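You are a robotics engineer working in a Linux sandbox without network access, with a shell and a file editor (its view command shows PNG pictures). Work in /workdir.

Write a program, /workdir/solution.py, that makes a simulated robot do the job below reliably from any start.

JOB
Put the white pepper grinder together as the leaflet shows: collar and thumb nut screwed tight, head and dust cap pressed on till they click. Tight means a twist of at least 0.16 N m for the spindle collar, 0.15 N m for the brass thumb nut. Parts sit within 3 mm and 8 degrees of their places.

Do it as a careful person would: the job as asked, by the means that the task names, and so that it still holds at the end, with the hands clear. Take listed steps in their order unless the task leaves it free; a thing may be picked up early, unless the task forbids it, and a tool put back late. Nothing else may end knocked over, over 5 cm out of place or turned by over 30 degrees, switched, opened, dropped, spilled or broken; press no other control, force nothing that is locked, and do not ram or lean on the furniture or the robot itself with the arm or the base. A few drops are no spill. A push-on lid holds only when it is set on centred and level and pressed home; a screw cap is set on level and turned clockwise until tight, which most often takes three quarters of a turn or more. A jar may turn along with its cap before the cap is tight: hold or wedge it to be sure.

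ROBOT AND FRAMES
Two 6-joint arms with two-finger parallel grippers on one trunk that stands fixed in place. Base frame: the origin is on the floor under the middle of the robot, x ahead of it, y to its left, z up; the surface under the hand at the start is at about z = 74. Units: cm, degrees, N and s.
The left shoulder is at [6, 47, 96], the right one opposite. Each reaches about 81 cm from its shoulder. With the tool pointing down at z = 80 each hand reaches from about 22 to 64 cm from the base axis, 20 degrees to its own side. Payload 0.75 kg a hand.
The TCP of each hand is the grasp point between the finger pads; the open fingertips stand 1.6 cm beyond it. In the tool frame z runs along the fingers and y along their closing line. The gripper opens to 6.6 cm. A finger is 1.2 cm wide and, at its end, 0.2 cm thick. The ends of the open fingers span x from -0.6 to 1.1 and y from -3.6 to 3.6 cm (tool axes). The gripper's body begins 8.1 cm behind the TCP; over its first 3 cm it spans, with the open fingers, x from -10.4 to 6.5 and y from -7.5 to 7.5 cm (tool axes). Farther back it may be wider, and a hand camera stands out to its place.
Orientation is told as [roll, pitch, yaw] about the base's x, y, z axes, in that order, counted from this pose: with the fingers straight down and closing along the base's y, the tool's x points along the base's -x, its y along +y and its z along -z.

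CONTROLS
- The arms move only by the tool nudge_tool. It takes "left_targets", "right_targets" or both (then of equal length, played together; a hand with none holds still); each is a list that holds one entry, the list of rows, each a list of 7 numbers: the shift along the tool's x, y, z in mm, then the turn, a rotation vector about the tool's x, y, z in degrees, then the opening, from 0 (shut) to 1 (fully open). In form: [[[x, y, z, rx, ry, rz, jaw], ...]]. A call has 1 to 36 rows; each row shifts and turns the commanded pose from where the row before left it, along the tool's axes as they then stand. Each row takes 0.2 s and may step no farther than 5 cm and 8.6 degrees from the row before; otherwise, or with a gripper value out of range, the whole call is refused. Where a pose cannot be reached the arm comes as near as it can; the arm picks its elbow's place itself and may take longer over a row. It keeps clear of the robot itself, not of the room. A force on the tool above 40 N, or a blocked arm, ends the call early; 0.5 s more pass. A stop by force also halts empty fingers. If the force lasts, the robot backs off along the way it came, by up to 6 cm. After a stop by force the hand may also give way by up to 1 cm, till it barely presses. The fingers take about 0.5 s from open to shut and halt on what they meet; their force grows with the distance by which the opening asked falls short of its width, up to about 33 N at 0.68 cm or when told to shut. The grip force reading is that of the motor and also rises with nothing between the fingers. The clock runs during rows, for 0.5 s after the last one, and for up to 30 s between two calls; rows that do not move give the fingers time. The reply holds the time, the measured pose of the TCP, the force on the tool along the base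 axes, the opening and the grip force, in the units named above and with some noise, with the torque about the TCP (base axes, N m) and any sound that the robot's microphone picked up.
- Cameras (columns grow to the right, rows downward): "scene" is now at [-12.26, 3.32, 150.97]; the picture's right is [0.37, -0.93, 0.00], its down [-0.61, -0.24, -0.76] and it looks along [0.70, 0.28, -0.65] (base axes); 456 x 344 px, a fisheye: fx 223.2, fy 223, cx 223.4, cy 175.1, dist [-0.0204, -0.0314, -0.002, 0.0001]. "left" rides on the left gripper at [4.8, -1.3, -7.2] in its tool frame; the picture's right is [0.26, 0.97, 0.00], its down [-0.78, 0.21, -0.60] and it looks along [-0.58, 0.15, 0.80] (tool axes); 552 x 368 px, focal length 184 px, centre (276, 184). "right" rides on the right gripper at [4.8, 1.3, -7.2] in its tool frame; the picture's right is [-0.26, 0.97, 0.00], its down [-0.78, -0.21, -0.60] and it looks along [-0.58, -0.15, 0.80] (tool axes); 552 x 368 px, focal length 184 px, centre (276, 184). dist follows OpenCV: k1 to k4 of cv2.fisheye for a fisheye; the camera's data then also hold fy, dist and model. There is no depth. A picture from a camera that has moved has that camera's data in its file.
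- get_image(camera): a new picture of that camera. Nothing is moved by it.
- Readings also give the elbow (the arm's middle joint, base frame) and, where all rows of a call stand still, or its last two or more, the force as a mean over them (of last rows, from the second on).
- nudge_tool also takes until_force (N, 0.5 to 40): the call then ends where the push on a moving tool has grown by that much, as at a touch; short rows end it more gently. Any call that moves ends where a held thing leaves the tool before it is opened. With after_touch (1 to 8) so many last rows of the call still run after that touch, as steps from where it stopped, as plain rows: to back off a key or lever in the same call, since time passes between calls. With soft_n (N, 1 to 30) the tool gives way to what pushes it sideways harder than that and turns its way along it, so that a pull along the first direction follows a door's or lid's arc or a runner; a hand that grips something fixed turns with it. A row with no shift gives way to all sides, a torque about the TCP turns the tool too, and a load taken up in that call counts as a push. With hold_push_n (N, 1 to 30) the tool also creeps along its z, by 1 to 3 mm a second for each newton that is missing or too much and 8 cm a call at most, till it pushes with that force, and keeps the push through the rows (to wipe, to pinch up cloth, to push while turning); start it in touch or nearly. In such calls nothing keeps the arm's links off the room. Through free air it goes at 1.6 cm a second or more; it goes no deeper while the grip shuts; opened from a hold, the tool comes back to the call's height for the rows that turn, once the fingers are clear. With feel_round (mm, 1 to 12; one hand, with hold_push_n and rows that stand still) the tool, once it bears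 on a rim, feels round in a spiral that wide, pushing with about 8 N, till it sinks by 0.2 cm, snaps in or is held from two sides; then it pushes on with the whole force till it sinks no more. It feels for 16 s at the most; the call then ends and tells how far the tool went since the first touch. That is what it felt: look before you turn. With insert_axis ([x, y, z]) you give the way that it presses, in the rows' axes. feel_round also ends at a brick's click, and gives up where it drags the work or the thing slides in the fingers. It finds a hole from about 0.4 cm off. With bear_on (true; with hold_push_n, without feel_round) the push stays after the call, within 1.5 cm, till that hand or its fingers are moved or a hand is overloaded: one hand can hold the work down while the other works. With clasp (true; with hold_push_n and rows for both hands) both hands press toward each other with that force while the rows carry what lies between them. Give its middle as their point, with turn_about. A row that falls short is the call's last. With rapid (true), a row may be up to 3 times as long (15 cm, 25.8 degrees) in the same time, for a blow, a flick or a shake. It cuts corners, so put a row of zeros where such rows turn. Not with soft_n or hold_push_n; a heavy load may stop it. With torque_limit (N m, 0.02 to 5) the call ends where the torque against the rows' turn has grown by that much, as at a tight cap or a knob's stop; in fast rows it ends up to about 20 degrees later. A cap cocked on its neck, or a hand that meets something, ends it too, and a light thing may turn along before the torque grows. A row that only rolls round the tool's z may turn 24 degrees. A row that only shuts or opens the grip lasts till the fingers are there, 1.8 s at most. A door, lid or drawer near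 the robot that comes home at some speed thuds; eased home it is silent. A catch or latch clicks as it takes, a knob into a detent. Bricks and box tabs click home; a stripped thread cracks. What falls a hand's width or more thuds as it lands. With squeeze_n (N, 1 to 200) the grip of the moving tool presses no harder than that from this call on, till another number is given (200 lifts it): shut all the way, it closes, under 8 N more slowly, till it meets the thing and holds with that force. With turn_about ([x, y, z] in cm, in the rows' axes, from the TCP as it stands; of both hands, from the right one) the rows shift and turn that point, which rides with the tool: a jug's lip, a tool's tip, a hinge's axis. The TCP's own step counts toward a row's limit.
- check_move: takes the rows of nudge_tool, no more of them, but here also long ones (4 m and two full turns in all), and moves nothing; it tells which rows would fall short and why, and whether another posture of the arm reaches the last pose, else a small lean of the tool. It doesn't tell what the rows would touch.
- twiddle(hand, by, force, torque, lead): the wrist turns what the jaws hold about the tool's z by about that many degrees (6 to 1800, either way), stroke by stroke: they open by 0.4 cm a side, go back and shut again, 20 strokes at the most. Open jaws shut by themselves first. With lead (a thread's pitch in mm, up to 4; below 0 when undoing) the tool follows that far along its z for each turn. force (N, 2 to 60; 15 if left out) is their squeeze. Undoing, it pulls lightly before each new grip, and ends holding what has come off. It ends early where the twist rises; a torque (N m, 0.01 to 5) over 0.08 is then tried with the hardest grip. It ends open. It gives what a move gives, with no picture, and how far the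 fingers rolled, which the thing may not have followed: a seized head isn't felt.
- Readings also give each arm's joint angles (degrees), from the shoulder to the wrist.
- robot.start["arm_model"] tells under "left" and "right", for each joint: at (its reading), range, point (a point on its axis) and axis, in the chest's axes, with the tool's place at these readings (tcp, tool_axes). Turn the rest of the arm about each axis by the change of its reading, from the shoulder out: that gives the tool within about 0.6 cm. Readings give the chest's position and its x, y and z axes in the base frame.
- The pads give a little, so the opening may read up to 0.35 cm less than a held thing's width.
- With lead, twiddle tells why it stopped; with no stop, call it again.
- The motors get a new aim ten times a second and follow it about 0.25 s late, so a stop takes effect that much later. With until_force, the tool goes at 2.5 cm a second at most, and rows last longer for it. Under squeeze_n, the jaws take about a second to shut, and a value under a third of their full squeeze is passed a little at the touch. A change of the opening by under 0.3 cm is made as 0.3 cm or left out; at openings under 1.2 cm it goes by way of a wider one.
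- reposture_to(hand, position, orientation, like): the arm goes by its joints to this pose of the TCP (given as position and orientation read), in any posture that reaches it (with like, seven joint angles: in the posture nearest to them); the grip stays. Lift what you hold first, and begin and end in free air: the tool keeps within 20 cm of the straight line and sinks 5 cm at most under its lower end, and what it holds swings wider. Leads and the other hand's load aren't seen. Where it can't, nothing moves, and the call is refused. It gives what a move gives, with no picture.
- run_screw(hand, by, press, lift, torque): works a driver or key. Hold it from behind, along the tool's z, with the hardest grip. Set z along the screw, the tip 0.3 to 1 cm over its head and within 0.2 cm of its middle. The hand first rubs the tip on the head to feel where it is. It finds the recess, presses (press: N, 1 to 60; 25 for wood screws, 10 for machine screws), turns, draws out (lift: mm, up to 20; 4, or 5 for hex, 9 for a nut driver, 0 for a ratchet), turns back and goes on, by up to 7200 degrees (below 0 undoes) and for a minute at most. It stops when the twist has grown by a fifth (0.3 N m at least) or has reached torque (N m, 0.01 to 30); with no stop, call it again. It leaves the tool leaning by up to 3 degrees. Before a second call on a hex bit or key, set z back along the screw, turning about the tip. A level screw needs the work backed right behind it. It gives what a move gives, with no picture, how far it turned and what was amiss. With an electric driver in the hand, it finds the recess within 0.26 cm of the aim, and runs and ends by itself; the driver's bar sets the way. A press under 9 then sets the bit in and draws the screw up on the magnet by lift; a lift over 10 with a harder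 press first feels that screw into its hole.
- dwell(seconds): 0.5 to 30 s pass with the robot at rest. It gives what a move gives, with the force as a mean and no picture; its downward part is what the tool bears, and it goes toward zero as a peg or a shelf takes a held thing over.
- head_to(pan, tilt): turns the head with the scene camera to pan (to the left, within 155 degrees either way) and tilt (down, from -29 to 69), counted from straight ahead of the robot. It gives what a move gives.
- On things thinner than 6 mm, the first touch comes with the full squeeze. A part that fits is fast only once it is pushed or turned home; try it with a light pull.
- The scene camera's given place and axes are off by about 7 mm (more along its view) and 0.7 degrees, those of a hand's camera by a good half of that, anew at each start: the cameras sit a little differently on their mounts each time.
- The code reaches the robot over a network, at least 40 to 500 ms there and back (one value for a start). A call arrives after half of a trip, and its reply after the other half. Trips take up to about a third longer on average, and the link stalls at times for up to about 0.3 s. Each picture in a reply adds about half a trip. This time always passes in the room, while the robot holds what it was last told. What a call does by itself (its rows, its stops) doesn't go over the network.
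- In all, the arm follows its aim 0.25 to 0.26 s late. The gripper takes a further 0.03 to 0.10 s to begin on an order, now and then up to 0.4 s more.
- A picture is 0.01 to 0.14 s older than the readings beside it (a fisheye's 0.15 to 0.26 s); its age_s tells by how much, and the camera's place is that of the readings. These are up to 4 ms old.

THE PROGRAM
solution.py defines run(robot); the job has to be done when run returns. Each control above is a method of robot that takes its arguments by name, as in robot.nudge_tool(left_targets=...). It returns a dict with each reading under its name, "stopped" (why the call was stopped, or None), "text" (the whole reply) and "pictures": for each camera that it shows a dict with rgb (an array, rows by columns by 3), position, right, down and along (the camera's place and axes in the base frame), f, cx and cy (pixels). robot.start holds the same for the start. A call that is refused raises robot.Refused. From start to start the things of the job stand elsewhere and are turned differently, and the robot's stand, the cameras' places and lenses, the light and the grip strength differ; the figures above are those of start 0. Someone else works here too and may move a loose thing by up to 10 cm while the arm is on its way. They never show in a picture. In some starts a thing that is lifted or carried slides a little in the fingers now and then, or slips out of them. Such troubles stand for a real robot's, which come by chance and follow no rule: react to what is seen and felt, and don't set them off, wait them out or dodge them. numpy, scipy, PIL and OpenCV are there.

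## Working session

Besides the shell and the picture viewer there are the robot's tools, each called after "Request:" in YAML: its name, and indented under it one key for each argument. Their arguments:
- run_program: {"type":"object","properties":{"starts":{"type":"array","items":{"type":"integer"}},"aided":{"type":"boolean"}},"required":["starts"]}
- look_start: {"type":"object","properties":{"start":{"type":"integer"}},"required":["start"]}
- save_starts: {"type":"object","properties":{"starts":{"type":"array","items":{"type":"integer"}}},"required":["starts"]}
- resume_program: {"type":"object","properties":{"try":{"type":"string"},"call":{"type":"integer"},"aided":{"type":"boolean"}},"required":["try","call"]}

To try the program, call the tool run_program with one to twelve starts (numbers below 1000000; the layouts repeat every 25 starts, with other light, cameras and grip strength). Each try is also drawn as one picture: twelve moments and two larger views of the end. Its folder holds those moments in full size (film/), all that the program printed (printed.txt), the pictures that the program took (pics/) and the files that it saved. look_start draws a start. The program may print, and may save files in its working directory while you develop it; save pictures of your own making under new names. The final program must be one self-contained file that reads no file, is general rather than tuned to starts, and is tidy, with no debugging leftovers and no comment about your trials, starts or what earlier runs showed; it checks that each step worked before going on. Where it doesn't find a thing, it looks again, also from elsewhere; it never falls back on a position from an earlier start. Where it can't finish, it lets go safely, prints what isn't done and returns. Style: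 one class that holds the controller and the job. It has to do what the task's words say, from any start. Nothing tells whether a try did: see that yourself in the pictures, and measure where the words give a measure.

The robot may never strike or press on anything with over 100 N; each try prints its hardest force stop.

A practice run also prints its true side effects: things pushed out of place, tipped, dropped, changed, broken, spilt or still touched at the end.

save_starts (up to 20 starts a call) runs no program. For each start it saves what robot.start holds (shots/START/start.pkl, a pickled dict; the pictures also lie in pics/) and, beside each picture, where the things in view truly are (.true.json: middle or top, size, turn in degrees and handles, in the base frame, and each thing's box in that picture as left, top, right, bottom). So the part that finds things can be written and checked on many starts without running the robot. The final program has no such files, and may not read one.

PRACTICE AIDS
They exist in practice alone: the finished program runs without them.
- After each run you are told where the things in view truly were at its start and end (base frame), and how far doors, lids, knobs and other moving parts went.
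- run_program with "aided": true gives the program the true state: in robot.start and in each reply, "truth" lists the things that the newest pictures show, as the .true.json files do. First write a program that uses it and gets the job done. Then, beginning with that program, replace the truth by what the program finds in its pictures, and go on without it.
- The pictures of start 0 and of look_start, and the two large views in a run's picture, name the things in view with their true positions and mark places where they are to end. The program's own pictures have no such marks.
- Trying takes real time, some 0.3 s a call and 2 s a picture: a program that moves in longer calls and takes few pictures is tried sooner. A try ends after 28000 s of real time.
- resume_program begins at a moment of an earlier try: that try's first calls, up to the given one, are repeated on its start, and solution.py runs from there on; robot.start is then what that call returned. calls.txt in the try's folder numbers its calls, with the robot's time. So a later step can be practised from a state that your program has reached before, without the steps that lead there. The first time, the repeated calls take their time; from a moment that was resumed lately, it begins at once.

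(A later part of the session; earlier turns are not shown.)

```bash
cd /workdir && cat dev/p3.py
```

```text
    def look(self, hand, seek=()):
        """Takes a picture and updates the parts in it; tells for each that should show whether it did.

        The parts to seek are searched for all over the picture if they are not at their places.
        """
        view = self.picture(hand)
        eye = self.camera(hand)[0][:3, 3]
        distance = {name: np.linalg.norm(self.pose(name)[:3, 3] - eye) for name in self.known() if name not in self.unsure}
        found = {}
        for name in sorted(distance, key=lambda name: (name in ("jar", "spring"), distance[name])):
            fit = distance[name] < 36 and self.measure(view, name)
            if fit:
                found[name] = self.accept(view, name, fit)
        if seek:
            self.map_rims(view)
        for name in seek:
            if not found.get(name):
                found[name] = self.discover(view, name)
        return found

    def looks_like(self, view, name, pose):
        """Whether the picture has a part's lines at this pose, or for the clear jar the colour of its corns."""
        if name == "jar":
            corns = self.values_at(view, self.likeness(view, name), name, pose, faces(name))
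            return len(corns) < 25 or corns.mean() > LEAST_CORNS
        blurry = name == "spring" and (self.parent[name] == view["hand"] or self.fallen[name])
        return blurry or self.agreement(view, name, pose).mean() > LEAST_AGREEMENT

    def accept(self, view, name, fit):
        """Takes a fit in, unless it is poor, far from the estimate, or has a part sunk into the stack."""
        if fit["quality"] - 0.008 * fit["surprise"] < LEAST_QUALITY.get(name, 0.33) or fit["surprise"] > 25:
            return False
        if not self.looks_like(view, name, fit["pose"]):
            return False
        before = self.state.copy(), self.cov.copy()
        self.absorb(*fit["update"])
        if self.parent[name] == "jar" and self.in_stack(name)[2] < HEIGHTS[name][1] - 0.45:
            self.state, self.cov = before
            return False
        return True

    def locate(self, view, name, pose):
        """Begins the estimate of a resting part with what a picture shows."""
        self.assume(name, pose, on_ground(pose, 0.15))
        fit = self.measure(view, name, spread=on_ground(pose, 0.15))
        self.loosen(name, on_ground(pose, 2))
        if fit and name not in self.unsure:
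            self.absorb(*fit["update"])

    def discover(self, view, name):
        score, pose = self.spot(view, name)
        if score < (0.15 if name in self.unsure else LEAST_SCORE.get(name, 0.27)):
            return False
        self.locate(view, name, pose)
        return True

    def weigh(self, view, name, guess):
        """Fits a guess at how a part rests; gives the fitted pose, how clearly it shows, and its merit."""
        quality, pose = self.measure_resting(view, name, guess)
        agreement = self.agreement(view, name, pose)
        merit = quality * agreement.mean() * len(agreement) ** 0.55
        return pose, quality * agreement.mean(), merit * (1 + 0.5 * self.hollow(view, name, pose) * (name == "cap"))

    def viewpoints(self, hand, name):
        """Three tool frames round a part, as low as the things about it allow."""
        middle, obstacles = waist(name, self.pose(name)), self.obstacles(name)
        for height in (7, 9, 12, 16, 20):
            tools = [leaning(middle + [0, 0, height], self.heading(hand, middle) + swing, 20 - abs(swing) / 6)
                     for swing in range(-70, 71, 10)]
            tools = [tool for tool in tools
                     if self.clearance(tool, FULL_OPENING, obstacles) > 1.2 and self.posture(hand, tool) is not None]
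            if len(tools) > 3:
                return tools[0], tools[-1], tools[len(tools) // 2]
        return ()

    def inspect(self, hand, name):
        """Learns from three sides how a part that may have fallen rests; tells whether it is there at all."""
        place = ground_under(name, self.pose(name))
        self.decoys.append(place[:2])
        guesses = self.ways_to_rest(name, place)
        merits, clearness = np.zeros(len(guesses)), np.zeros(len(guesses))
        self.opening[hand] = FULL_OPENING
        for tool in self.viewpoints(hand, name):
            self.swing(hand, tool)
            view = self.picture(hand)
            self.map_rims(view)
            poses, clarity, merit = zip(*(self.weigh(view, name, guess) for guess in guesses))
            merits, clearness = merits + merit, clearness + np.divide(clarity, 3)
        if clearness[merits.argmax()] < LEAST_CLARITY.get(name, 0.14):
            return False
        self.decoys.pop()
        self.unsure.discard(name)
        self.locate(view, name, poses[merits.argmax()])
        return True

    def overview(self, hand, place):
        """Brings a hand's camera over a place on the table."""
        yaw = self.heading(hand, place)
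        self.opening[hand] = FULL_OPENING
        for back in (7, 11, 16, 22):
            tool = leaning(np.r_[place[:2], 93] - back * turn([0, 0, yaw])[:, 0], yaw, 18)
            if self.posture(hand, tool) is not None:
                return self.swing(hand, tool)

    def search(self, *names):
        """Looks for parts from one place after another, first where they were last."""
        places = [self.pose(name)[:2, 3] for name in names if name in self.parent]
        places += [np.array([x, y * side], float) for x, y in SEARCH_PLACES for side in (1, -1)]
        for place in places:
            missing = [name for name in SEARCH_ORDER if name not in self.known() and name not in self.done[1:]]
            if not set(names) & set(missing):
                return
            hand = "left" if place[1] > 0 else "right"
            hand = OTHER[hand] if self.held(hand) else hand
            self.park(OTHER[hand])
            self.rise(hand)
            self.overview(hand, place)
            self.look(hand, seek=missing)

    def find(self, name):
        """Tells whether a part's place is known or can be found, be the part upright or not."""
        if self.reading["time"] > PATIENCE:
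            raise Trouble("the job has taken too long")
        self.search(name)
        if name not in self.known():
            self.doubt(name)
            self.decoys.clear()
            self.search(name)
        return name in self.known()

    def doubt(self, name):
        """Notes that a part may have fallen over."""
        if TILTS[name]:
            self.unsure.add(name)

    # --------------------------------------------------------------- handling

    def grip_frame(self, name, yaw, lean, pose=None):
        """Tool frame that holds a part, where it is or at a given pose."""
        _, tips, behind, _ = GRIPS[name]
        pose = self.pose(name) if pose is None else pose
        point = waist(name, pose)
        point[2] = max(point[2], lowest(name, pose) + tips + behind * np.cos(lean * RAD) + 0.5 * abs(np.sin(lean * RAD)))
        return leaning(point, yaw, lean) @ frame([-PAD_MIDDLE, 0, behind - FINGERTIP])

    def surface(self, names):
        """Points on the surfaces of parts."""
        return np.vstack([np.zeros((0, 3))] + [carry(self.pose(name), circle(radius, height, 12))
                                               for name in names for radius, height in SHAPES[name]["outline"]])

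    def obstacles(self, name):
        """Points on everything that stands about, apart from a part and what it bears."""
        others = [other for other in self.known()
                  if name not in (other, self.root(other)) and self.parent[self.root(other)] is None]
        rims = PLAN[self.rims]
        return np.vstack([self.surface(others), np.c_[rims, np.full(len(rims), TRAY_RIM)], ROBOT_FRONT])

    def clearance(self, tool, opening, points, ground=TRAY_RIM, fingers=True):
        """Least distance from the hand to the points, and from its body to the level of the ground."""
        boxes = np.array(BODY_BOXES, float)
        bottom = tool[2, 3] + np.minimum(boxes[:, 0] * tool[2, :3], boxes[:, 1] * tool[2, :3]).sum(1).min()
        if fingers:
            finger = np.array(FINGER_BOXES) + [0, opening / 2, 0]
            boxes = np.vstack([boxes, finger, finger * [1, -1, 1]])
        outside = np.abs(carry(inverse(tool), points)[:, None] - boxes.mean(1)) - np.abs(boxes[:, 1] - boxes[:, 0]) / 2
        distance = np.linalg.norm(outside.clip(0), axis=2) + outside.max(2).clip(None, 0)
        return min(distance.min(), bottom - ground)

    def posture(self, hand, tool):
        """Joint angles for a tool frame with the forearm unrolled, if the arm need not stretch out for it."""
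        heading = self.heading(hand, tool[:3, 3])
        radial = leaning(tool[:3, 3], heading, np.arccos(np.clip(-tool[2, 2], -1, 1)) / RAD)
        joints = np.array([-heading * SIDE[hand], 25, 85, 0, 45, 0])
        for pose in (radial, tool):
            solved = self.solve(hand, pose, joints)
            joints = joints if solved is None else solved
        return solved if solved is not None and solved[2] > 36 and abs(solved[3]) < 100 else None

    def goal(self, hand, tool):
        joints = self.posture(hand, tool)
        if joints is None:
            raise Trouble(f"the {hand} hand cannot reach {np.round(tool[:3, 3])}")
        return joints

    def swing(self, hand, tool):
        """Moves an empty hand to a tool frame, over the top of whatever stands in the way."""
        obstacles = self.obstacles(None)
        way = [self.calibrated(hand, joints)[0] for joints in np.linspace(self.joints[hand], self.goal(hand, tool), 14)[1:-1]]
        if min(self.clearance(pose, self.opening[hand], obstacles, TABLE) for pose in way) < 0.7:
            self.rise(hand, CRUISE)
            self.sweep(hand, self.goal(hand, shifted(tool, [0, 0, max(0, CRUISE - tool[2, 3])])))
        self.sweep(hand, self.goal(hand, tool))

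    def sweep(self, hand, goal):
        """Moves by the joints, so that the wrist may pass its straight position."""
        pitches = self.joints[hand][4], goal[4]
        if min(pitches) < 10 and max(pitches) > -10:
            self.reposture(hand, self.chain(hand, goal - self.play[hand][0])[0], goal)
        for step in (3.0, 1.5, 1.0):
            way = np.abs((goal - self.joints[hand]) * [1.3, 1.3, 1, 0.5, 0.5, 0.5]).max()
            if not self.follow(hand, np.linspace(self.joints[hand], goal, int(way / step) + 2)[1:]):
                return
        raise Trouble(f"the {hand} arm is blocked")

    def rise(self, hand, height=86):
        """Draws a hand up out of whatever stands on the table."""
        tool = self.tool(hand)
        if tool[2, 3] < height - 1:
            self.move(hand, shifted(tool, [0, 0, height - tool[2, 3]]), step=1.2)

    def is_at(self, hand, tool):
        miss = inverse(self.tool(hand)) @ tool
        return np.linalg.norm(miss[:3, 3]) < 2 and np.linalg.norm(turn_vector(miss[:3, :3])) < 8

    def park(self, hand):
        tool = leaning([40, 19 * SIDE[hand], 93], -30 * SIDE[hand], 15)
        if not self.is_at(hand, tool):
            self.rise(hand)
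            self.swing(hand, tool)

    def tumble(self, name, yaw, lean):
        """The lean that brings a part, gripped like this, nearest to upright, and the tilt that it then settles at."""
        ahead, _, up = turn([0, 0, -yaw]) @ self.pose(name)[:3, 2]
        for goal in (0, *TILTS[name]):
            for side in (1, -1):
                exact = lean + wrapped(np.arctan2(ahead, up) / RAD - side * goal)
                possible = np.clip(exact, min(TUMBLE_LEANS), max(TUMBLE_LEANS))
                if abs(possible - exact) < (14 if goal else 34):
                    return possible, goal
        return lean, 180

    def grip_options(self, hand, name):
        """Headings and leans from which a part can be gripped, each with its cost."""
        pose, fallen = self.pose(name), self.fallen[name]
        heading = self.heading(hand, pose[:3, 3])
        yaws = [(heading + swing, 0) for swing in range(-90, 91, 15)]
        if fallen and not level(pose):
            askew = [(0, 0), (14, 1.5), (-14, 1.5)] + ([(90, 4)] if name in FLAT_ENDED and lying(pose) else [])
            yaws = [(tilt_and_yaw(pose)[1] + end + angle, cost) for end in (0, 180) for angle, cost in askew]
        for yaw, cost in yaws:
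            swing = abs(wrapped(yaw - heading))
            for rank, lean in enumerate(TUMBLE_LEANS if fallen else JAR_LEANS if name == "jar" else LEANS):
                left = self.tumble(name, yaw, lean)[1] if fallen else 0
                yield cost + swing / 60 + 0.2 * rank + left / 45, swing, yaw, lean

    def room(self, name, tool, opening, obstacles):
        """Least distance that the hand keeps on its way to a grip; far below zero if it would pinch something."""
        between = np.abs(carry(inverse(tool), obstacles) - [PAD_MIDDLE, 0, 0]) < [0.4, opening / 2, FINGERTIP]
        if between.all(1).any():
            return -np.inf
        own = self.surface([part for part in self.known() if name in (part, self.root(part))])
        ground = TRAY_RIM if lowest(name, self.pose(name)) > TABLE + 0.2 else TABLE
        way = [self.before_grip(name, tool, distance) for distance in (0, 2, 4, 7, 10)]
        return min(*(self.clearance(pose, opening, obstacles, ground) for pose in way),
                   self.clearance(tool, self.width(name, tool), obstacles, ground),
                   self.clearance(tool, 0, own, ground, fingers=False) + 0.5)

    def choose_grip(self, hand, name):
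        """Heading, lean and opening at which the hand reaches a part with most room, if there are any.

        After setbacks chance has a say, so that a grip that fails is not chosen for ever.
        """
        random, obstacles, options = np.random.default_rng(self.setbacks), self.obstacles(name), []
        for cost, swing, yaw, lean in self.grip_options(hand, name):
            cost += 0.6 * min(self.setbacks, 5) * random.random()
            tool = self.grip_frame(name, yaw, lean)
            for opening, risk in ((self.open_for(name), 0), (self.width(name, tool) + 0.7, 2.5)):
                room = self.room(name, tool, opening, obstacles)
                if room > -0.35:
                    options.append((cost + risk - 2 * min(room, 1.2) - 6 * min(room, 0.3), swing, yaw, lean, opening))
                if room > 0.3:
                    break
        for _, swing, yaw, lean, opening in sorted(options):
            tool = self.grip_frame(name, yaw, lean)
            postures = [self.posture(hand, pose) for pose in (tool, self.before_grip(name, tool, 10))]
            if all(joints is not None and (swing < 5 or abs(joints[4]) > 24) for joints in postures):
                return yaw, lean, opening
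        return None

    def before_grip(self, name, tool, distance):
        """The jar is approached along the fingers and from above, all else from straight above."""
        return shifted(tool, distance * (unit([0, 0, 0.3] - tool[:3, 2]) if name == "jar" else np.array([0, 0, 1])))

    def by_ends(self, name, tool):
        return abs(self.pose(name)[:3, 2] @ tool[:3, 1]) > 0.7

    def width(self, name, tool):
        """How wide a part is between the fingers."""
        return length(name) if self.by_ends(name, tool) else GRIPS[name][0]

    def hold(self, hand, name):
        """Ties a part that has just been gripped to the tool, centred between the fingers."""
        tool, part = self.tool(hand), self.pose(name)
        if not self.by_ends(name, tool):
            axis = unit(part[:3, 2] - tool[:3, 1] * (part[:3, 2] @ tool[:3, 1]))
            height = (tool[:3, 3] - part[:3, 3]) @ part[:3, 2]
            gripped = carry(part, [0, 0, height])
            gripped -= tool[:3, 1] * ((gripped - tool[:3, 3]) @ tool[:3, 1])
            part = frame(gripped - height * axis, np.c_[np.cross(tool[:3, 1], axis), tool[:3, 1], axis])
        self.assume(name, part, [0.15, 0.05, 0.15, 1.0, 3.0, 0], hand)

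    def grips(self, hand, name):
        return -0.65 < self.reading[hand + "_grip_width"] - self.width(name, self.tool(hand)) < 0.03

    def lose(self, name, place):
        self.assume(name, frame([*place[:2], TABLE]), [3, 3, 0, 0, 0, 0])
        self.lost.add(name)

    def check_grip(self, hand):
        name = self.held(hand)
        if name and self.reading[hand + "_grip_width"] < self.width(name, self.tool(hand)) - 0.75:
            if name != "jar" and np.hypot(*self.in_stack(name)[:2]) < 2:
                self.rest_on_stack(name)
            else:
                self.lose(name, self.pose(name)[:3, 3])
                self.doubt(name)
            raise Trouble(f"the {name} has slipped out of the hand")

    def open_for(self, name):
        return min(FULL_OPENING, GRIPS[name][0] + 1.6)

    def take(self, hand, name):
        """Closes in on a part, seeing on the way that it is still there, and grips it."""
        for _ in range(3):
            choice = self.choose_grip(hand, name)
            if not choice:
                return False
            *grip, opening = choice
            self.opening[hand] = opening
            above = self.before_grip(name, self.grip_frame(name, *grip), 10)
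            if self.is_at(hand, above):
                break
            self.swing(hand, above)
            if not self.look(hand, seek=[] if self.parent[name] or self.fallen[name] else [name]).get(name, True):
                return False
        for distance, step, within in ((6, 1.5, None), (2.8, 1.0, 0.4), (0, 0.4, 0.15)):
            self.move(hand, self.before_grip(name, self.grip_frame(name, *grip), distance), step, within)
            if not self.look(hand).get(name, True) and distance:
                return False
        self.set_opening(hand, 0)
        if not self.grips(hand, name):
            self.set_opening(hand, opening)
            self.doubt(name)
            return False
        self.hold(hand, name)
        self.setbacks = 0
        return True

    def hand_for(self, name):
        """The hand that holds a part, else a free one that can take it, by preference the nearer."""
        if self.parent[name] in HANDS:
            return self.parent[name]
        near = "left" if self.pose(name)[1, 3] > 0 else "right"
        hands = [hand for hand in (near, OTHER[near]) if not self.held(hand)]
        return next((hand for hand in hands if self.choose_grip(hand, name)), hands[0])

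    def pick_up(self, hand, name):
        """Takes a part, after a closer look if it may have fallen; else gives it up as lost."""
        apart = {each: np.linalg.norm((self.pose(name) - self.tool(each))[:2, 3]) for each in HANDS}
        if name == "jar" or name in self.unsure or self.fallen[name] or apart[OTHER[hand]] < 24:
            self.park(OTHER[hand])
        if apart[hand] > 20 or self.tool(hand)[2, 2] > -0.6:
            self.park(hand)
        if not (self.inspect(hand, name) if name in self.unsure else self.take(hand, name)):
            if self.setbacks or self.fallen[name]:
                self.doubt(name)
            self.setbacks += 1
            self.lose(name, waist(name, self.pose(name)))
            self.move(hand, self.before_grip(name, self.tool(hand), 5), step=1.0)

    def fetch(self, name):
        """Gets a part into a hand, upright, looking for it anew whenever it is not where it was."""
        for _ in range(14):
            if not self.find(name):
                raise Trouble(f"the {name} is nowhere to be seen")
            hand = self.hand_for(name)
            if self.held(hand) != name:
                self.pick_up(hand, name)
            elif self.fallen[name]:
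                self.put_down(hand, name, self.free_spot(hand, name))
            else:
                return hand
        raise Trouble(f"the {name} cannot be picked up")

    def upright(self, hand, name, foot, yaw=None):
        """Pose and offset with which move() sets the footing of a held part level at this point."""
        offset = inverse(self.tool(hand)) @ self.footing(name)
        across = offset[:3, :3].T @ [0, 1, 0]
        offset = offset @ frame(axes=turn([0, 0, np.arctan2(-across[0], across[1]) / RAD]))
        return frame(foot, turn([0, 0, yaw_and_lean(self.tool(hand))[0] if yaw is None else yaw])), offset

    def bring(self, hand, name, foot, yaw=None, step=1.5, within=None):
        pose, offset = self.upright(hand, name, foot, yaw)
        self.move(hand, pose, step, within, offset)

    def transport(self, hand, name, goal):
        """Lifts a part as high as the things on the way demand, swings the hand in line with the arm, and carries it."""
        start, obstacles = self.footing(name)[:3, 3], self.obstacles(name)
        offset = self.upright(hand, name, start)[1]
        swing = wrapped(yaw_and_lean(self.tool(hand))[0] - self.heading(hand, start))
        kept = swing if name == "jar" else 0
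        way = [(start, angle) for angle in np.linspace(swing, kept, int(abs(swing - kept) / 12) + 1)[1:]]
        way += [(place, kept) for place in np.linspace(start, goal, 12)[1:]]
        for height in np.arange(TABLE + 1.6 if name == "jar" else TRAY_RIM + 1.3, 93, 1.0):
            feet = [frame([*place[:2], height], turn([0, 0, self.heading(hand, place) + angle])) for place, angle in way]
            room = min(self.clearance(foot @ inverse(offset), GRIPS[name][0], obstacles) for foot in feet)
            tall = obstacles[obstacles[:, 2] > height - 1.1]
            apart = np.linalg.norm(tall[:, None, :2] - np.array(feet)[:, :2, 3], axis=2)
            if room > 1 and (apart > SHAPES[name]["patch"][0] + 1.5).all():
                break
        self.bring(hand, name, [*start[:2], height], step=0.6, within=0.4)
        if abs(swing - kept) > 12:
            self.bring(hand, name, [*start[:2], height], self.heading(hand, start))
        self.bring(hand, name, [*goal[:2], height], self.heading(hand, goal) + kept, step=1.0)

    def lower(self, hand, name, foot):
        pose, offset = self.upright(hand, name, foot)
        return self.follow(hand, self.path(hand, pose, 0.25, offset), learn=False)

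    def free_spot(self, hand, name):
        """A place on the bare table with room for the hand at all leans."""
        def room(place):
            tools = [leaning(place + [0, 0, 2.5], self.heading(hand, place), lean) for lean in TUMBLE_LEANS]
            return min(self.clearance(tool, FULL_OPENING, obstacles, TABLE) for tool in tools)

        obstacles = self.obstacles(name)
        places = [np.array([x, y * SIDE[hand], TABLE]) for x, y in FREE_SPOTS]
        return max(places, key=lambda place: min(room(place), 1))

    def touch_down(self, hand, name):
        """Lowers a held part until the table bears it, also if it has slid in the fingers."""
        start, way = self.tool(hand), lowest(name, self.pose(name)) - TABLE + 0.4
        for depth in np.linspace(max(way - 2.6, 0), way, int(min(way, 2.6) / 0.5) + 2)[1:]:
            path = self.path(hand, shifted(start, [0, 0, -depth]), 0.3, np.eye(4))
            if self.follow(hand, path, learn=False) or self.tool(hand)[2, 3] > start[2, 3] - depth + 0.7:
                break
        self.press(hand, 0)

    def put_down(self, hand, name, place):
        """Sets a held part on the bare table, as near to upright as the wrist can turn it, and draws back."""
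        self.transport(hand, name, place)
        if self.fallen[name]:
            self.turn_over(hand, name, place)
        else:
            self.loosen(name, SLIDE)
            self.look(hand)
            self.bring(hand, name, [*place[:2], min(self.pose(name)[2, 3], TABLE + 2.4)], step=0.6)
        self.touch_down(hand, name)
        if name == "jar":
            self.stand(name)
        else:
            self.assume(name, resting(name, [*waist(name, self.pose(name))[:2], TABLE]), [1, 1, 0, 0, 0, 0])
            self.doubt(name)
        self.set_opening(hand, self.open_for(name))
        self.look(hand)
        self.move(hand, self.before_grip(name, self.tool(hand), 9), step=0.8)

    def turn_over(self, hand, name, place):
        """Tumbles a held part toward upright, a little above a place."""
        tool = self.tool(hand)
        yaw, lean = yaw_and_lean(tool)
        offset = frame(carry(inverse(tool), waist(name, self.pose(name))))
        goal = leaning(place + [0, 0, SHAPES[name]["patch"][0] + 2.4], yaw, self.tumble(name, yaw, lean)[0])
        self.move(hand, goal, offset=offset)

    def press(self, hand, force, joints=None):
        """Aims the joints so that the hand stays at these angles, or where it is, and presses straight down."""
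        joints = self.joints[hand] if joints is None else joints
        tool, per_joint, _ = self.calibrated(hand, joints)
        levers = -(per_joint[2] + np.cross(per_joint[3:].T, tool[:3, 3])[:, 2]) / RAD / 100
        middle, half = self.play[hand]
        aimed = joints - middle + force * levers / STIFFNESS
        aimed[1] += half[1] * np.sign(force)
        path = np.linspace(self.joints_for(hand, self.aim[hand], joints), aimed, 3)[1:]
        return self.send(hand, [self.chain(hand, joints)[0] for joints in path])

    def roll(self, hand, angle, step=7.5, **options):
        """Rolls the wrist, clockwise from above for a positive angle."""
        count = int(np.ceil(abs(angle) / step))
        start = self.aim[hand]
        return self.send(hand, [start @ frame(axes=turn([0, 0, angle * (i + 1) / count])) for i in range(count)], **options)
```

```bash
cd /workdir && cat dev/p4.py; cat dev/hook.py; cat dev/tail.py; cat dev/x35.py; cat dev/x36.py; cat dev/full.py
```

```text
    # -------------------------------------------------------------- the stack

    def on_axis(self, height):
        return carry(self.pose("jar"), [0, 0, height])

    def in_stack(self, name):
        """Where a part's foot is in the jar's frame."""
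        return carry(inverse(self.pose("jar")), self.pose(name)[:3, 3])

    def rest_on_stack(self, name):
        self.assume(name, self.pose("jar") @ frame([0, 0, HEIGHTS[name][0]]), [0.08, 0.08, 0.2, 2.5, 2.5, 0], "jar")
        self.unsure.discard(name)

    def sees_stack(self, hand):
        return any(seen for name, seen in self.look(hand).items() if self.root(name) == "jar")

    def side_frame(self, hand, height, lean, back):
        """Tool frame that points at the jar's axis from the side."""
        yaw = -75 * SIDE[hand]
        return leaning(self.on_axis(height) - back * turn([0, 0, yaw])[:, 0], yaw, lean)

    def watch(self, hand):
        """Stations a hand so that its camera sees the stack from the side."""
        tool = self.side_frame(hand, 12.5, 60, 10)
        if not self.is_at(hand, tool):
            self.opening[hand] = FULL_OPENING
            self.park(hand)
            self.swing(hand, tool)
        for spread in (0.4, 1.0):
            if self.sees_stack(hand):
                return
            self.stand("jar", spread)
        if not self.sees_stack(hand):
            self.lost.add("jar")
            raise Trouble("the jar is not where it was")

    def place_jar(self):
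        """Has the jar stand where both hands can work on it."""
        if "jar" in self.known() and not self.parent["jar"] and np.linalg.norm(self.on_axis(0) - WORK_SPOT) < 2.2:
            return
        hand = self.fetch("jar")
        self.put_down(hand, "jar", WORK_SPOT)
        standing = self.sees_stack(hand)
        self.park(hand)
        if not standing:
            self.lost.add("jar")
            raise Trouble("the jar is not seen standing")

    def see_held(self, hand, name):
        """Looks at a held part from both sides, allowing for more and more of a slide in the fingers."""
        for slide in (0.15, 1, 2.5):
            self.loosen(name, slide * SLIDE)
            if any([self.look(each).get(name) for each in (hand, OTHER[hand])]):
                return

    def align(self, hand, name, height):
        """Holds a part on the stack's axis at a height."""
        for _ in range(4):
            self.bring(hand, name, self.on_axis(height), step=0.5, within=0.08)
            self.see_held(hand, name)
            if np.hypot(*self.in_stack(name)[:2]) < 0.09:
                return

    def sink(self, hand, name, height):
        """Lowers a part along the stack's axis; tells whether it got to the height."""
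        highest = height + (0.22 if name == "nut" else 0.4)
        self.lower(hand, name, self.on_axis(height - 0.15))
        if self.in_stack(name)[2] > highest - 0.05:
            self.lower(hand, name, self.on_axis(height - 0.35))
            self.see_held(hand, name)
        return self.in_stack(name)[2] < highest

    def slide_on(self, hand, name):
        """Leads a part past the edges of the stack to where it rests; tells whether it got there."""
        rest = HEIGHTS[name][0]
        for entry in ENTRIES[name]:
            self.align(hand, name, entry + 0.45)
            if entry - rest > 1.5 and not self.sink(hand, name, entry - 0.7):
                return False
        return self.sink(hand, name, rest)

    def set_on(self, hand, name):
        """Carries a held part over the stack, sets it on and lets go."""
        above = ENTRIES[name][0] + 1.8
        if np.hypot(*self.in_stack(name)[:2]) > 3:
            beside = self.on_axis(above) + [8, 11 * SIDE[hand], 0]
            self.transport(hand, name, beside)
            self.watch(OTHER[hand])
            self.bring(hand, name, beside)
            self.loosen(name, SLIDE)
            self.look(hand)
        for _ in range(3):
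            self.bring(hand, name, self.on_axis(above), self.heading(hand, self.on_axis(0)), step=1.0)
            self.watch(OTHER[hand])
            self.loosen(name, SLIDE)
            self.see_held(hand, name)
            if self.slide_on(hand, name):
                break
            self.bring(hand, name, self.on_axis(above - 1.2), step=0.4)
            self.stand("jar")
        else:
            self.let_go(hand)
            raise Trouble(f"the {name} does not go on")
        self.press(hand, 0)
        self.rest_on_stack(name)
        self.set_opening(hand, self.open_for(name))
        self.stand("jar")
        self.draw_up(hand)

    def take_off(self, hand, name):
        """Lifts a part that sits badly off the stack, while the other hand holds the jar down."""
        self.hold_jar(OTHER[hand])
        if not self.take(hand, name):
            raise Trouble(f"the {name} cannot be taken off again")
        self.bring(hand, name, self.on_axis(ENTRIES[name][0] + 1.8), step=0.4)
        self.free_jar(OTHER[hand])

    def draw_up(self, hand):
        """Lifts the open fingers straight up, clear of the stack."""
        tool = self.tool(hand)
        self.move(hand, shifted(tool, [0, 0, max(0, self.on_axis(SPINDLE_TOP + 4.2)[2] - tool[2, 3])]), step=0.7)

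    def hover(self, hand, name, swing=0):
        """Brings a hand over the stack, as it would stand before gripping a part there."""
        yaw = self.heading(hand, self.on_axis(0)) + swing
        self.swing(hand, self.grip_frame(name, yaw, 20, frame(self.on_axis(SPINDLE_TOP + 3))))

    def sits(self, hand, name, low, high):
        """Looks whether a part on the stack stands straight, with its foot between these heights."""
        slack, tilt = SLACK.get(name, (0.3, 5))
        sightings = 0
        for swing, spread in SECOND_LOOKS:
            if swing is not None:
                self.hover(hand, name, swing)
            self.loosen(name, spread)
            if [self.look(each).get(name) for each in (hand, OTHER[hand])][0]:
                if self.pose(name)[2, 2] > np.cos(tilt * RAD) and low - slack < self.in_stack(name)[2] < high + slack:
                    return True
                sightings += 1
            if sightings > 1:
                break
        if not sightings:
            self.lose(name, self.on_axis(0) + [5, 5 * SIDE[hand], 0])
            self.doubt(name)
            raise Trouble(f"the {name} is not on the grinder")
        return False

    def clicked(self):
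        return any("snap" in sound or "click" in sound for sound in self.sounds)

    def push_home(self, hand, name):
        """Presses on a part's top with the fingertips, harder and harder, until it clicks."""
        def fingertips(gap):
            height = self.in_stack(name)[2] + length(name) + gap
            tcp = self.on_axis(height + FINGERTIP)
            return leaning(tcp, self.heading(hand, tcp), 0) @ frame([-PAD_MIDDLE, 0, 0])

        self.opening[hand] = SNAP_FITS[name]
        self.move(hand, fingertips(1.3), step=1.0)
        self.look(hand)
        self.move(hand, fingertips(0.35), step=0.3, within=0.12)
        joints = self.path(hand, fingertips(0), 1, np.eye(4))[-1]
        for force in range(4, 30, 3):
            if self.press(hand, force, joints) or self.clicked():
                break
        self.press(hand, 0)
        self.stand("jar")
        self.draw_up(hand)
        self.loosen(name, [0.05, 0.05, 0.4, 2, 2, 0])

    # --------------------------------------------------------------- screwing

    def hold_jar(self, hand):
        self.watch(hand)
        for back, rise, step in ((8, 2, 1.5), (4.4, 0.8, 0.7)):
            self.move(hand, self.side_frame(hand, 6.3 + rise, 85, back), step)
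            self.look(hand)
        self.move(hand, self.side_frame(hand, 6.4, 85, 0.9), step=0.4, within=0.2)
        self.set_opening(hand, 0)
        if not self.grips(hand, "jar"):
            raise Trouble("the jar cannot be held")
        self.press(hand, 4)

    def free_jar(self, hand):
        self.press(hand, 0)
        self.set_opening(hand, FULL_OPENING)
        self.stand("jar")
        self.move(hand, shifted(self.tool(hand) @ frame([0, 0, -7]), [0, 0, 1.5]), step=0.7)
        self.move(hand, self.side_frame(hand, 12.5, 60, 10), step=1.5)

    def screwing_frame(self, hand, name, rise, offset):
        """Upright tool frame round a part, at the heading that the hand has."""
        tcp = self.pose(name)[:3, 3] + [0, 0, GRIPS[name][1] + FINGERTIP + rise]
        return leaning(tcp, yaw_and_lean(self.tool(hand))[0], 0) @ frame([-offset, 0, 0])

    def twist(self, hand):
        return self.reading[hand + "_torque"][2]

    def tighten(self, hand, name, idle, room):
        """Turns on in small steps till the twist is firm; gives the highest twist that two steps in a row had."""
        twists, peak = [0], 0
        for count in range(min(16, int(room / 3))):
            self.roll(hand, 3)
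            if not self.grips(hand, name):
                break
            twists.append(self.twist(hand) - idle)
            peak = max(peak, min(twists[-2:]))
            if peak > FIRM_TWIST or (count > 4 and max(twists[-4:]) < 0.06):
                break
        return peak

    def screw(self, hand, name):
        """Screws a part down stroke by stroke while the other hand holds the jar."""
        stroke, most = THREADS[name]
        first = 160 if hand == "left" else 160 - stroke
        self.hold_jar(OTHER[hand])
        self.opening[hand] = self.open_for(name)
        self.move(hand, self.screwing_frame(hand, name, 1.6, 0.1), step=1.0)
        turned, idle, peaks = 0, [0.05], []
        while not peaks or (peaks[-1] < FIRM_TWIST and sum(peak > LEAST_TWIST for peak in peaks) < 3):
            if turned > most or len(peaks) > 12:
                raise Trouble(f"the {name} does not get tight")
            self.roll(hand, SIDE[hand] * (self.joints[hand][5] - first))
            self.loosen("jar", [0.1, 0.1, 0.02, 0.1, 0.1, 0])
            self.loosen(name, [0, 0, 0.1, 0, 0, 0])
            self.look(hand)
            seating = bool(peaks) and peaks[-1] > 0.08
            self.move(hand, self.screwing_frame(hand, name, 0, PAD_MIDDLE if seating else 0.15), step=0.4, within=0.12)
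            self.press(hand, 0)
            self.set_opening(hand, 0)
            if self.grips(hand, name):
                self.press(hand, 3)
                if seating or self.roll(hand, stroke, step=6, torque_limit=0.12) or self.twist(hand) > np.median(idle) + 0.1:
                    room = stroke + 12 - abs(self.joints[hand][5] - first)
                    peaks.append(self.tighten(hand, name, np.median(idle), room))
                else:
                    idle.append(self.twist(hand))
            turned += max(30, abs(self.joints[hand][5] - first))
            self.press(hand, 0)
            self.set_opening(hand, self.open_for(name))
        self.loosen(name, [0, 0, 0.15, 0, 0, 0])
        self.draw_up(hand)
        self.free_jar(OTHER[hand])

    # ---------------------------------------------------------------- the job

    def survey(self):
        """Calibrates both hand cameras and looks for all parts."""
        for hand in HANDS:
            self.sync(hand)
        for hand in HANDS:
            self.overview(hand, np.array([55, 24 * SIDE[hand]]))
            self.calibrate_mount(self.picture(hand))
        self.search(*SHAPES)

    def mount(self, name):
        """Gets a part to rest on the stack, and a hand to stand over it; gives that hand."""
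        if not self.find(name):
            # If it is not on the table, it can only be on the stack.
            self.rest_on_stack(name)
        hand = self.hand_for(name)
        self.watch(OTHER[hand])
        if self.parent[name] == "jar":
            self.opening[hand] = self.open_for(name)
            self.hover(hand, name)
        else:
            hand = self.fetch(name)
            self.sounds.clear()
            self.set_on(hand, name)
        rest, home = HEIGHTS[name]
        if not self.sits(hand, name, home, rest):
            self.take_off(hand, name)
            self.set_on(hand, name)
            if not self.sits(hand, name, home, rest):
                raise Trouble(f"the {name} does not sit straight")
        return hand

    def fit(self, name):
        """One step of the leaflet."""
        self.place_jar()
        if name == "jar":
            return
        hand, home = self.mount(name), HEIGHTS[name][1]
        if name in THREADS:
            self.screw(hand, name)
        elif name in SNAP_FITS and not self.clicked():
            self.push_home(hand, name)
            if not self.clicked():
                self.take_off(hand, name)
                self.let_go(hand)
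                raise Trouble(f"the {name} has not clicked")
        if (name in THREADS or name in SNAP_FITS) and not self.sits(hand, name, home, home):
            raise Trouble(f"the {name} is not home")
        self.park(hand)

    def clear_hand(self, hand):
        """Draws a hand back from the stack and lets go of it; a part that is being carried is kept."""
        tool = self.tool(hand)
        near = "jar" in self.parent and np.linalg.norm((tool[:3, 3] - self.on_axis(0))[:2]) < 7
        self.sync(hand)
        if not self.held(hand):
            self.set_opening(hand, FULL_OPENING)
        if near and not self.held(hand) and tool[2, 2] > -0.4:
            self.free_jar(hand)
        elif near and self.held(hand) != "jar":
            self.draw_up(hand)
        if not self.held(hand):
            self.park(hand)

    def let_go(self, hand):
        """Stands whatever a hand still holds on the table, and parks the hand."""
        name = self.held(hand)
        if name:
            self.put_down(hand, name, WORK_SPOT if name == "jar" else self.free_spot(hand, name))
        self.park(hand)

    def attempt(self, step, *arguments):
        """Runs a step; tells whether it worked."""
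        try:
            step(*arguments)
        except (Trouble, self.robot.Refused) as trouble:
            print(trouble)
            return False
        return True

    def persist(self, step, *arguments):
        """Tries a step several times, with the hands cleared in between; tells whether it worked."""
        for _ in range(5):
            if self.attempt(step, *arguments):
                return True
            for hand in sorted(HANDS, key=lambda hand: self.tool(hand)[2, 2]):
                self.attempt(self.clear_hand, hand)
            self.setbacks += 1
            self.distrust()
        return False

    def assemble(self):
        if self.persist(self.survey):
            for name in SHAPES:
                if not self.persist(self.fit, name):
                    break
                self.done.append(name)
        for hand in HANDS:
            self.persist(self.let_go, hand)
        missing = [name for name in SHAPES if name not in self.done]
        print("Not done: " + ", ".join(missing) if missing else "The grinder is assembled.")

import pickle, time, sys
np.set_printoptions(precision=2, suppress=True, linewidth=200)
class Logged:
    def __init__(s, robot):
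        s.r = robot; s.start = robot.start; s.Refused = robot.Refused; s.log = [('start', {}, robot.start)]; s.truth = {}; s.note(robot.start)
    def note(s, o):
        for t in o.get('truth') or []: s.truth[t['name']] = t
    def __getattr__(s, n):
        def f(**k):
            o = getattr(s.r, n)(**k); s.log.append((n, k, o)); s.note(o); return o
        return f
    def save(s):
        pickle.dump(s.log, open('log.pkl', 'wb'))
NAMES={'spindle collar':'collar','ring burr':'ring','cone burr':'cone','coil spring':'spring','grinder head':'head','brass thumb nut':'nut','dust cap':'cap','white pepper jar':'jar'}
class Dev(GrinderAssembly):
    pics=0; base=0
    def true(s,n):
        for k,t in s.robot.truth.items():
            if NAMES.get(k)==n: return np.r_[t['centre'][:2],t['foot_top_z'][0]],t['tilt'],t['yaw'],t['foot_top_z'][1]
    def picture(s,hand):
        s.view=super().picture(hand); s.view['fits']={}; return s.view
    def measure(s,view,name,pose=None,spread=None):
        f=super().measure(view,name,pose,spread)
        if f and pose is None: view['fits'][name]=f
        return f
    def snap(s):
        return pickle.dumps({k:v for k,v in s.__dict__.items() if k not in('robot','solid','rims','finger','view','snaps')})
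    def look(s,hand,seek=()):
        d=s.snap(); f=super().look(hand,seek); s.shot(s.view); s.keep(d,hand,seek,f,sys._getframe(1).f_code.co_name,sys._getframe(2).f_code.co_name)
        s.log('look',hand,'v%d'%(s.pics-1),' '.join('%s%s %.2f/%.0f/%.2f'%('' if f.get(n) else '!',n,x['quality'],x['surprise'],x.get('agree',0)) for n,x in s.view['fits'].items())); return f
    def spot(s,view,name):
        o=super().spot(view,name); t=s.true(name); s.log('spot',name,'%.2f'%o[0],o[1] is not None and o[1][:3,3],t and t[:2]); return o
    def log(s,*a):
        with open('trace.txt','a') as f: print('c%d'%s.ncall(),*a,file=f)
    def rel(s,n):
        a,b=s.true(n),s.true('jar')
        return (a[0]-b[0],a[1],'jar',b[0],b[1]) if a and b else None
    def call(s,control,**k):
        o=super().call(control,**k); e=s.extra()
        if e or o['stopped']: s.log('EVENT',control,[x for x in k if x.endswith('targets')],e,o['left_force'],o['right_force'])
        return o
    def attempt(s,step,*a):
        o=super().attempt(step,*a)
        if not o: s.log('TROUBLE in',step.__name__,a); print('  at c%d'%s.ncall())
        return o
    def fit(s,n):
        s.check(n+str(s.ncall()),False); s.log('=== FIT',n); super().fit(n); s.log('=== DONE',n,s.rel(n))
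    def take(s,h,n):
        o=super().take(h,n); t=s.true(n); s.log('take',h,n,o,s.reading[h+'_grip_width'],s.reading[h+'_grip_force'],s.pose(n)[:3,3],t and t[:2]); return o
    def choose_grip(s,*a):
        o=super().choose_grip(*a); s.log('grip',a[:2],o and np.array(o)); return o
    def inspect(s,h,n):
        s.ws=[]; s.k=len(s.ways_to_rest(n,ground_under(n,s.pose(n)))); o=super().inspect(h,n); P=s.pose(n); k=s.k; W=np.array(s.ws).reshape(-1,k,2); M=W[...,1].sum(0); b=M.argmax()
        s.log('inspect',h,n,o,'views',len(W),'tilt %.0f yaw %.0f'%(np.arccos(P[2,2])/RAD,np.arctan2(P[1,2],P[0,2])/RAD),waist(n,P),'clar',W[:,b,0],'merits',M.round(1),'TRUE',s.true(n)); s.shot(s.view); return o
    def weigh(s,v,n,q):
        if not len(s.ws)%s.k: s.keep(s.snap(),v['hand'],(),{},'inspect','')
        o=super().weigh(v,n,q); s.ws.append(o[1:]); return o
    def rise(s,h,*a):
        if a: s.log('DETOUR',h,sys._getframe(2).f_code.co_name)
        super().rise(h,*a)
    def keep(s,d,hand,seek,f,by,by2):
        o=[e for e in s.robot.log if e[0]=='get_image'][-1][2]['pictures'][hand]
        with open('snaps.bin','ab') as file: pickle.dump(dict(state=d,hand=hand,seek=list(seek),png=cv2.imencode('.png',np.asarray(o['rgb']))[1],shot={a:b for a,b in o.items() if a!='rgb'},call=s.ncall(),v=s.pics-1,truth=dict(s.robot.truth),found=f,by=by,by2=by2,tag=getattr(s,'tag',None)),file)
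    def accept(s,v,n,f):
        f['agree']=s.agreement(v,n,f['pose']).mean() if n!='jar' else 0; return super().accept(v,n,f)
    def align(s,h,n,z):
        super().align(h,n,z); s.log('aligned',n,s.in_stack(n),s.rel(n))
    def lower(s,h,n,foot):
        o=super().lower(h,n,foot); s.log('lower',n,'to %.2f'%(foot[2]-74),s.in_stack(n),s.reading[h+'_force']); return o
    def push_home(s,h,n):
        c=len(s.robot.log); super().push_home(h,n); F=[o[h+'_force'] for m,k,o in s.robot.log[c:] if m=='nudge_tool']
        s.log('push',n,s.clicked(),F); s.note('%s:%s%.0f'%(n,'snap' if s.clicked() else 'NOSNAP',max(f[2] for f in F)))
    def sits(s,h,n,*z):
        o=None
        try: o=super().sits(h,n,*z); return o
        finally: s.log('sits',n,o,z,s.in_stack(n),'tilt %.0f'%(np.arccos(min(1,s.pose(n)[2,2]))/RAD),s.rel(n))
    def note(s,t): s.__dict__.setdefault('notes',[]).append(t)
    def tighten(s,h,n,idle,room):
        c=len(s.robot.log); p=super().tighten(h,n,idle,room)
        s.log('tighten',n,'idle %.2f peak %.2f'%(idle,p),[(o[h+'_torque'][2],o[OTHER[h]+'_torque'][2],o[h+'_grip_width']) for _,_,o in s.robot.log[c:]]); s.note('%s:%.2f'%(n,p)); return p
    def screwing_frame(s,h,n,*a):
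        a1,b=s.true(n),s.true('jar'); s.log('stroke',n,s.in_stack(n),s.rel(n),a1 and b and (a1[2]-b[2]+180)%360-180); return super().screwing_frame(h,n,*a)
    def shot(s,v):
        sc=2; im=cv2.resize(np.clip(v['rgb'],0,255).astype('u1')[...,::-1],None,fx=sc,fy=sc,interpolation=cv2.INTER_CUBIC)
        for n in s.known():
            if np.linalg.norm(s.relation(v['hand'],n)[0][:3,3])>36: continue
            X,_=s.edges(v,n,s.pose(n))
            if len(X):
                for u in (project(v,carry(s.relation(v['hand'],n)[0],X))[0]+.5)*sc: im[int(u[1]),int(u[0])]=(0,255,255)
        im=im[::-1,::-1].copy()
        txt='%d %s c%d '%(s.pics,v['hand'],s.ncall())+' '.join('%s %.2f/%.0f'%(n,f['quality'],f['surprise']) for n,f in v.get('fits',{}).items())
        cv2.putText(im,txt,(160,190),0,.55,(0,255,0),1); cv2.imwrite('v%03d.jpg'%s.pics,im,[cv2.IMWRITE_JPEG_QUALITY,93]); s.pics+=1
    def ncall(s): return s.base+len(s.robot.log)-1
    def check(s,tag,say=True):
        d={k:v for k,v in s.__dict__.items() if k not in('robot','view')}; d['base']=s.ncall()
        pickle.dump((d,s.robot.truth),open('ck_%s.pkl'%tag,'wb'))
        if say: print('CK',tag,s.ncall())
    @staticmethod
    def restore(r,path):
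        g=Dev.__new__(Dev); d,t=pickle.load(open('/workdir/runs/'+path,'rb')); g.__dict__.update(d); g.robot=r; g.finger=ConvexHull(FINGER_HULL).equations; g.__dict__.setdefault('rims',np.zeros(PLAN.shape[:2],bool)); g.lens=g.__dict__.pop('mount',None) or g.lens; r.truth={**t,**r.truth}; return g
    def report(s,tag,*names):
        o=s.reading; out=[tag,'c%d v%d'%(s.ncall(),s.pics-1)]
        for n in names:
            P=s.pose(n); t=s.true(n); out.append('%s est %s tilt %s true %s %s yaw %s'%(n,P[:3,3],np.round(P[:2,2]/RAD,1),t[0],t[1],t[2]) if t else n+' ?')
        print(*out)
    def state_line(s,h):
        o=s.reading; print('  ',h[0],'tcp',s.tool(h)[:3,3],'F',o[h+'_force'],'T',o[h+'_torque'],'w',o[h+'_grip_width'],o[h+'_grip_force'],'stop',o['stopped'],s.extra())
    def extra(s):
        return [l for l in s.reading['text'].split('\n') if not l.startswith(('stops so far','left_','right_','time:','chest','head pan','left joints','right joints'))]


def run(robot):
    GrinderAssembly(robot).assemble()
import zlib
class X(Dev):
    """Drops parts on purpose."""
    def plan(s):
        seed=zlib.crc32(np.asarray(s.robot.start['pictures']['left']['rgb']).tobytes()); s.rng=np.random.default_rng(seed)
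        names=list(s.rng.choice(list(SHAPES),NDROP,replace=False,p=PROB))
        s.drops={str(n):str(s.rng.choice(list('AB') if n=='jar' else PHASES)) for n in names}; print(s.drops); s.phase=None
    def transport(s,h,n,goal):
        s.phase='T0'
        try: super().transport(h,n,goal)
        finally: s.phase=None
    def bring(s,h,n,foot,yaw=None,step=1.5,within=None):
        by=sys._getframe(1).f_code.co_name; s.cutat=None; want=s.drops.get(n)
        if want=='A' and by=='transport' and yaw is not None: s.cutat=s.rng.uniform(.05,.4)
        if want=='B' and by=='transport' and yaw is not None: s.cutat=s.rng.uniform(.4,.95)
        if want=='C' and by=='set_on' and yaw is None: s.cutat=s.rng.uniform(.3,.95)
        if want=='D' and by=='align': s.cutat=s.rng.uniform(.3,.95)
        if s.cutat: del s.drops[n]; s.dropping=(h,n,want)
        super().bring(h,n,foot,yaw,step,within)
    def follow(s,h,path,learn=True,**o):
        if getattr(s,'cutat',None):
            k=max(1,int(len(path)*s.cutat)); s.cutat=None; _,n,ph=s.dropping
            super().follow(h,path[:k],False,settle=0); at=s.pose(n)[:3,3]
            s.opening[h]=min(6.6,GRIPS[n][0]+.8); s.check_grip=lambda h:None
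            super().follow(h,path[k:k+1] or path[-1:],False,settle=2)
            if n!='jar' or 1: s.move(h,shifted(s.tool(h),[0,0,0 if ph in'CD' else 5 if n in('collar','jar') else 2.]),step=1.5)
            del s.check_grip; s.opening[h]=0; s.log('DROP',n,ph,at)
            s.send(h,[],settle=4)
            return False
        return super().follow(h,path,learn,**o)
def run(robot):
    r = Logged(robot); g = X(r); g.plan()
    try: g.assemble()
    finally:
        r.log=[(n,k,{a:b for a,b in o.items() if a!='pictures'} if i>40 else o) for i,(n,k,o) in enumerate(r.log)]; r.save()
        print(*getattr(g,'notes',[]))
NDROP=3; PHASES=list('AAABBCD'); PROB=np.array([1,1,1,1,1,1,2,1])/9
import zlib
class X(Dev):
    """Drops parts on the rim on purpose."""
    def demo(s,n):
        s.log('=== DEMO',n); s.home.setdefault(n,s.pose(n)[:3,3]); home=s.home[n]; s.persist(s.fetch,n); h=s.fetch(n)
        cells=PLAN[s.rims]; others=np.array([s.pose(o)[:2,3] for o in s.known() if o!=n])
        ok=(np.linalg.norm(cells-home[:2],axis=1)<15)&(np.linalg.norm(cells[:,None]-others,axis=2).min(1)>6.5)&(cells[:,0]<58)
        c=cells[ok][s.rng.integers(ok.sum())]+s.rng.normal(0,.45*SHAPES[n]['patch'][0],2)
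        s.transport(h,n,np.r_[c,74]); s.bring(h,n,np.r_[c,76.2],step=.6)
        at=s.pose(n)[:3,3]; s.lose(n,at); s.doubt(n); s.set_opening(h,s.open_for(n)); s.rise(h,88); s.park(h)
        c0=s.ncall(); s.first=None; s.want=n
        ok=s.persist(s.fetch,n)
        print(n,'rest',s.first,'ok' if ok else 'FAILED',c0,s.ncall()-c0)
        if not ok: raise AssertionError
        h=s.parent[n]; s.transport(h,n,home); s.loosen(n,SLIDE); s.look(h); s.bring(h,n,home+[0,0,.1],step=.4); s.press(h,0); s.assume(n,frame(home),[.3,.3,.02,.1,.1,0]); s.set_opening(h,s.open_for(n)); s.rise(h)
    def inspect(s,h,n):
        o=super().inspect(h,n); t=s.true(n)
        if s.first is None and t: s.first='z%.1f t%d est%s t%d'%(t[0][2],t[1],o,tilt_and_yaw(s.pose(n))[0])
        return o
def run(robot):
    r = Logged(robot); g = X(r); g.home={}; g.first=None
    g.rng=np.random.default_rng(zlib.crc32(np.asarray(r.start['pictures']['left']['rgb']).tobytes()))
    try:
        g.survey(); g.persist(g.place_jar)
        for n in ['nut','nut','nut',*g.rng.choice(['cone','ring','cap','head','collar','spring'],2,replace=False),'nut']:
            if g.reading['time']>1250: break
            try: g.demo(str(n))
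            except (Trouble,AssertionError,ValueError) as e:
                print(n,'failed',repr(e),g.ncall())
                for h in HANDS: g.attempt(g.clear_hand,h); g.attempt(g.let_go,h)
    finally:
        r.log=[(n,k,{a:b for a,b in o.items() if a!='pictures'} if i>40 else o) for i,(n,k,o) in enumerate(r.log)]; r.save()
PATIENCE=1500
def run(robot):
    r = Logged(robot); g = Dev(r)
    try: g.assemble()
    finally:
        r.log=[(n,k,{a:b for a,b in o.items() if a!='pictures'} if i>40 else o) for i,(n,k,o) in enumerate(r.log)]; r.save()
        print(*getattr(g,'notes',[]),'grip',max(o.get('left_grip_force',0) for _,_,o in r.log))
```

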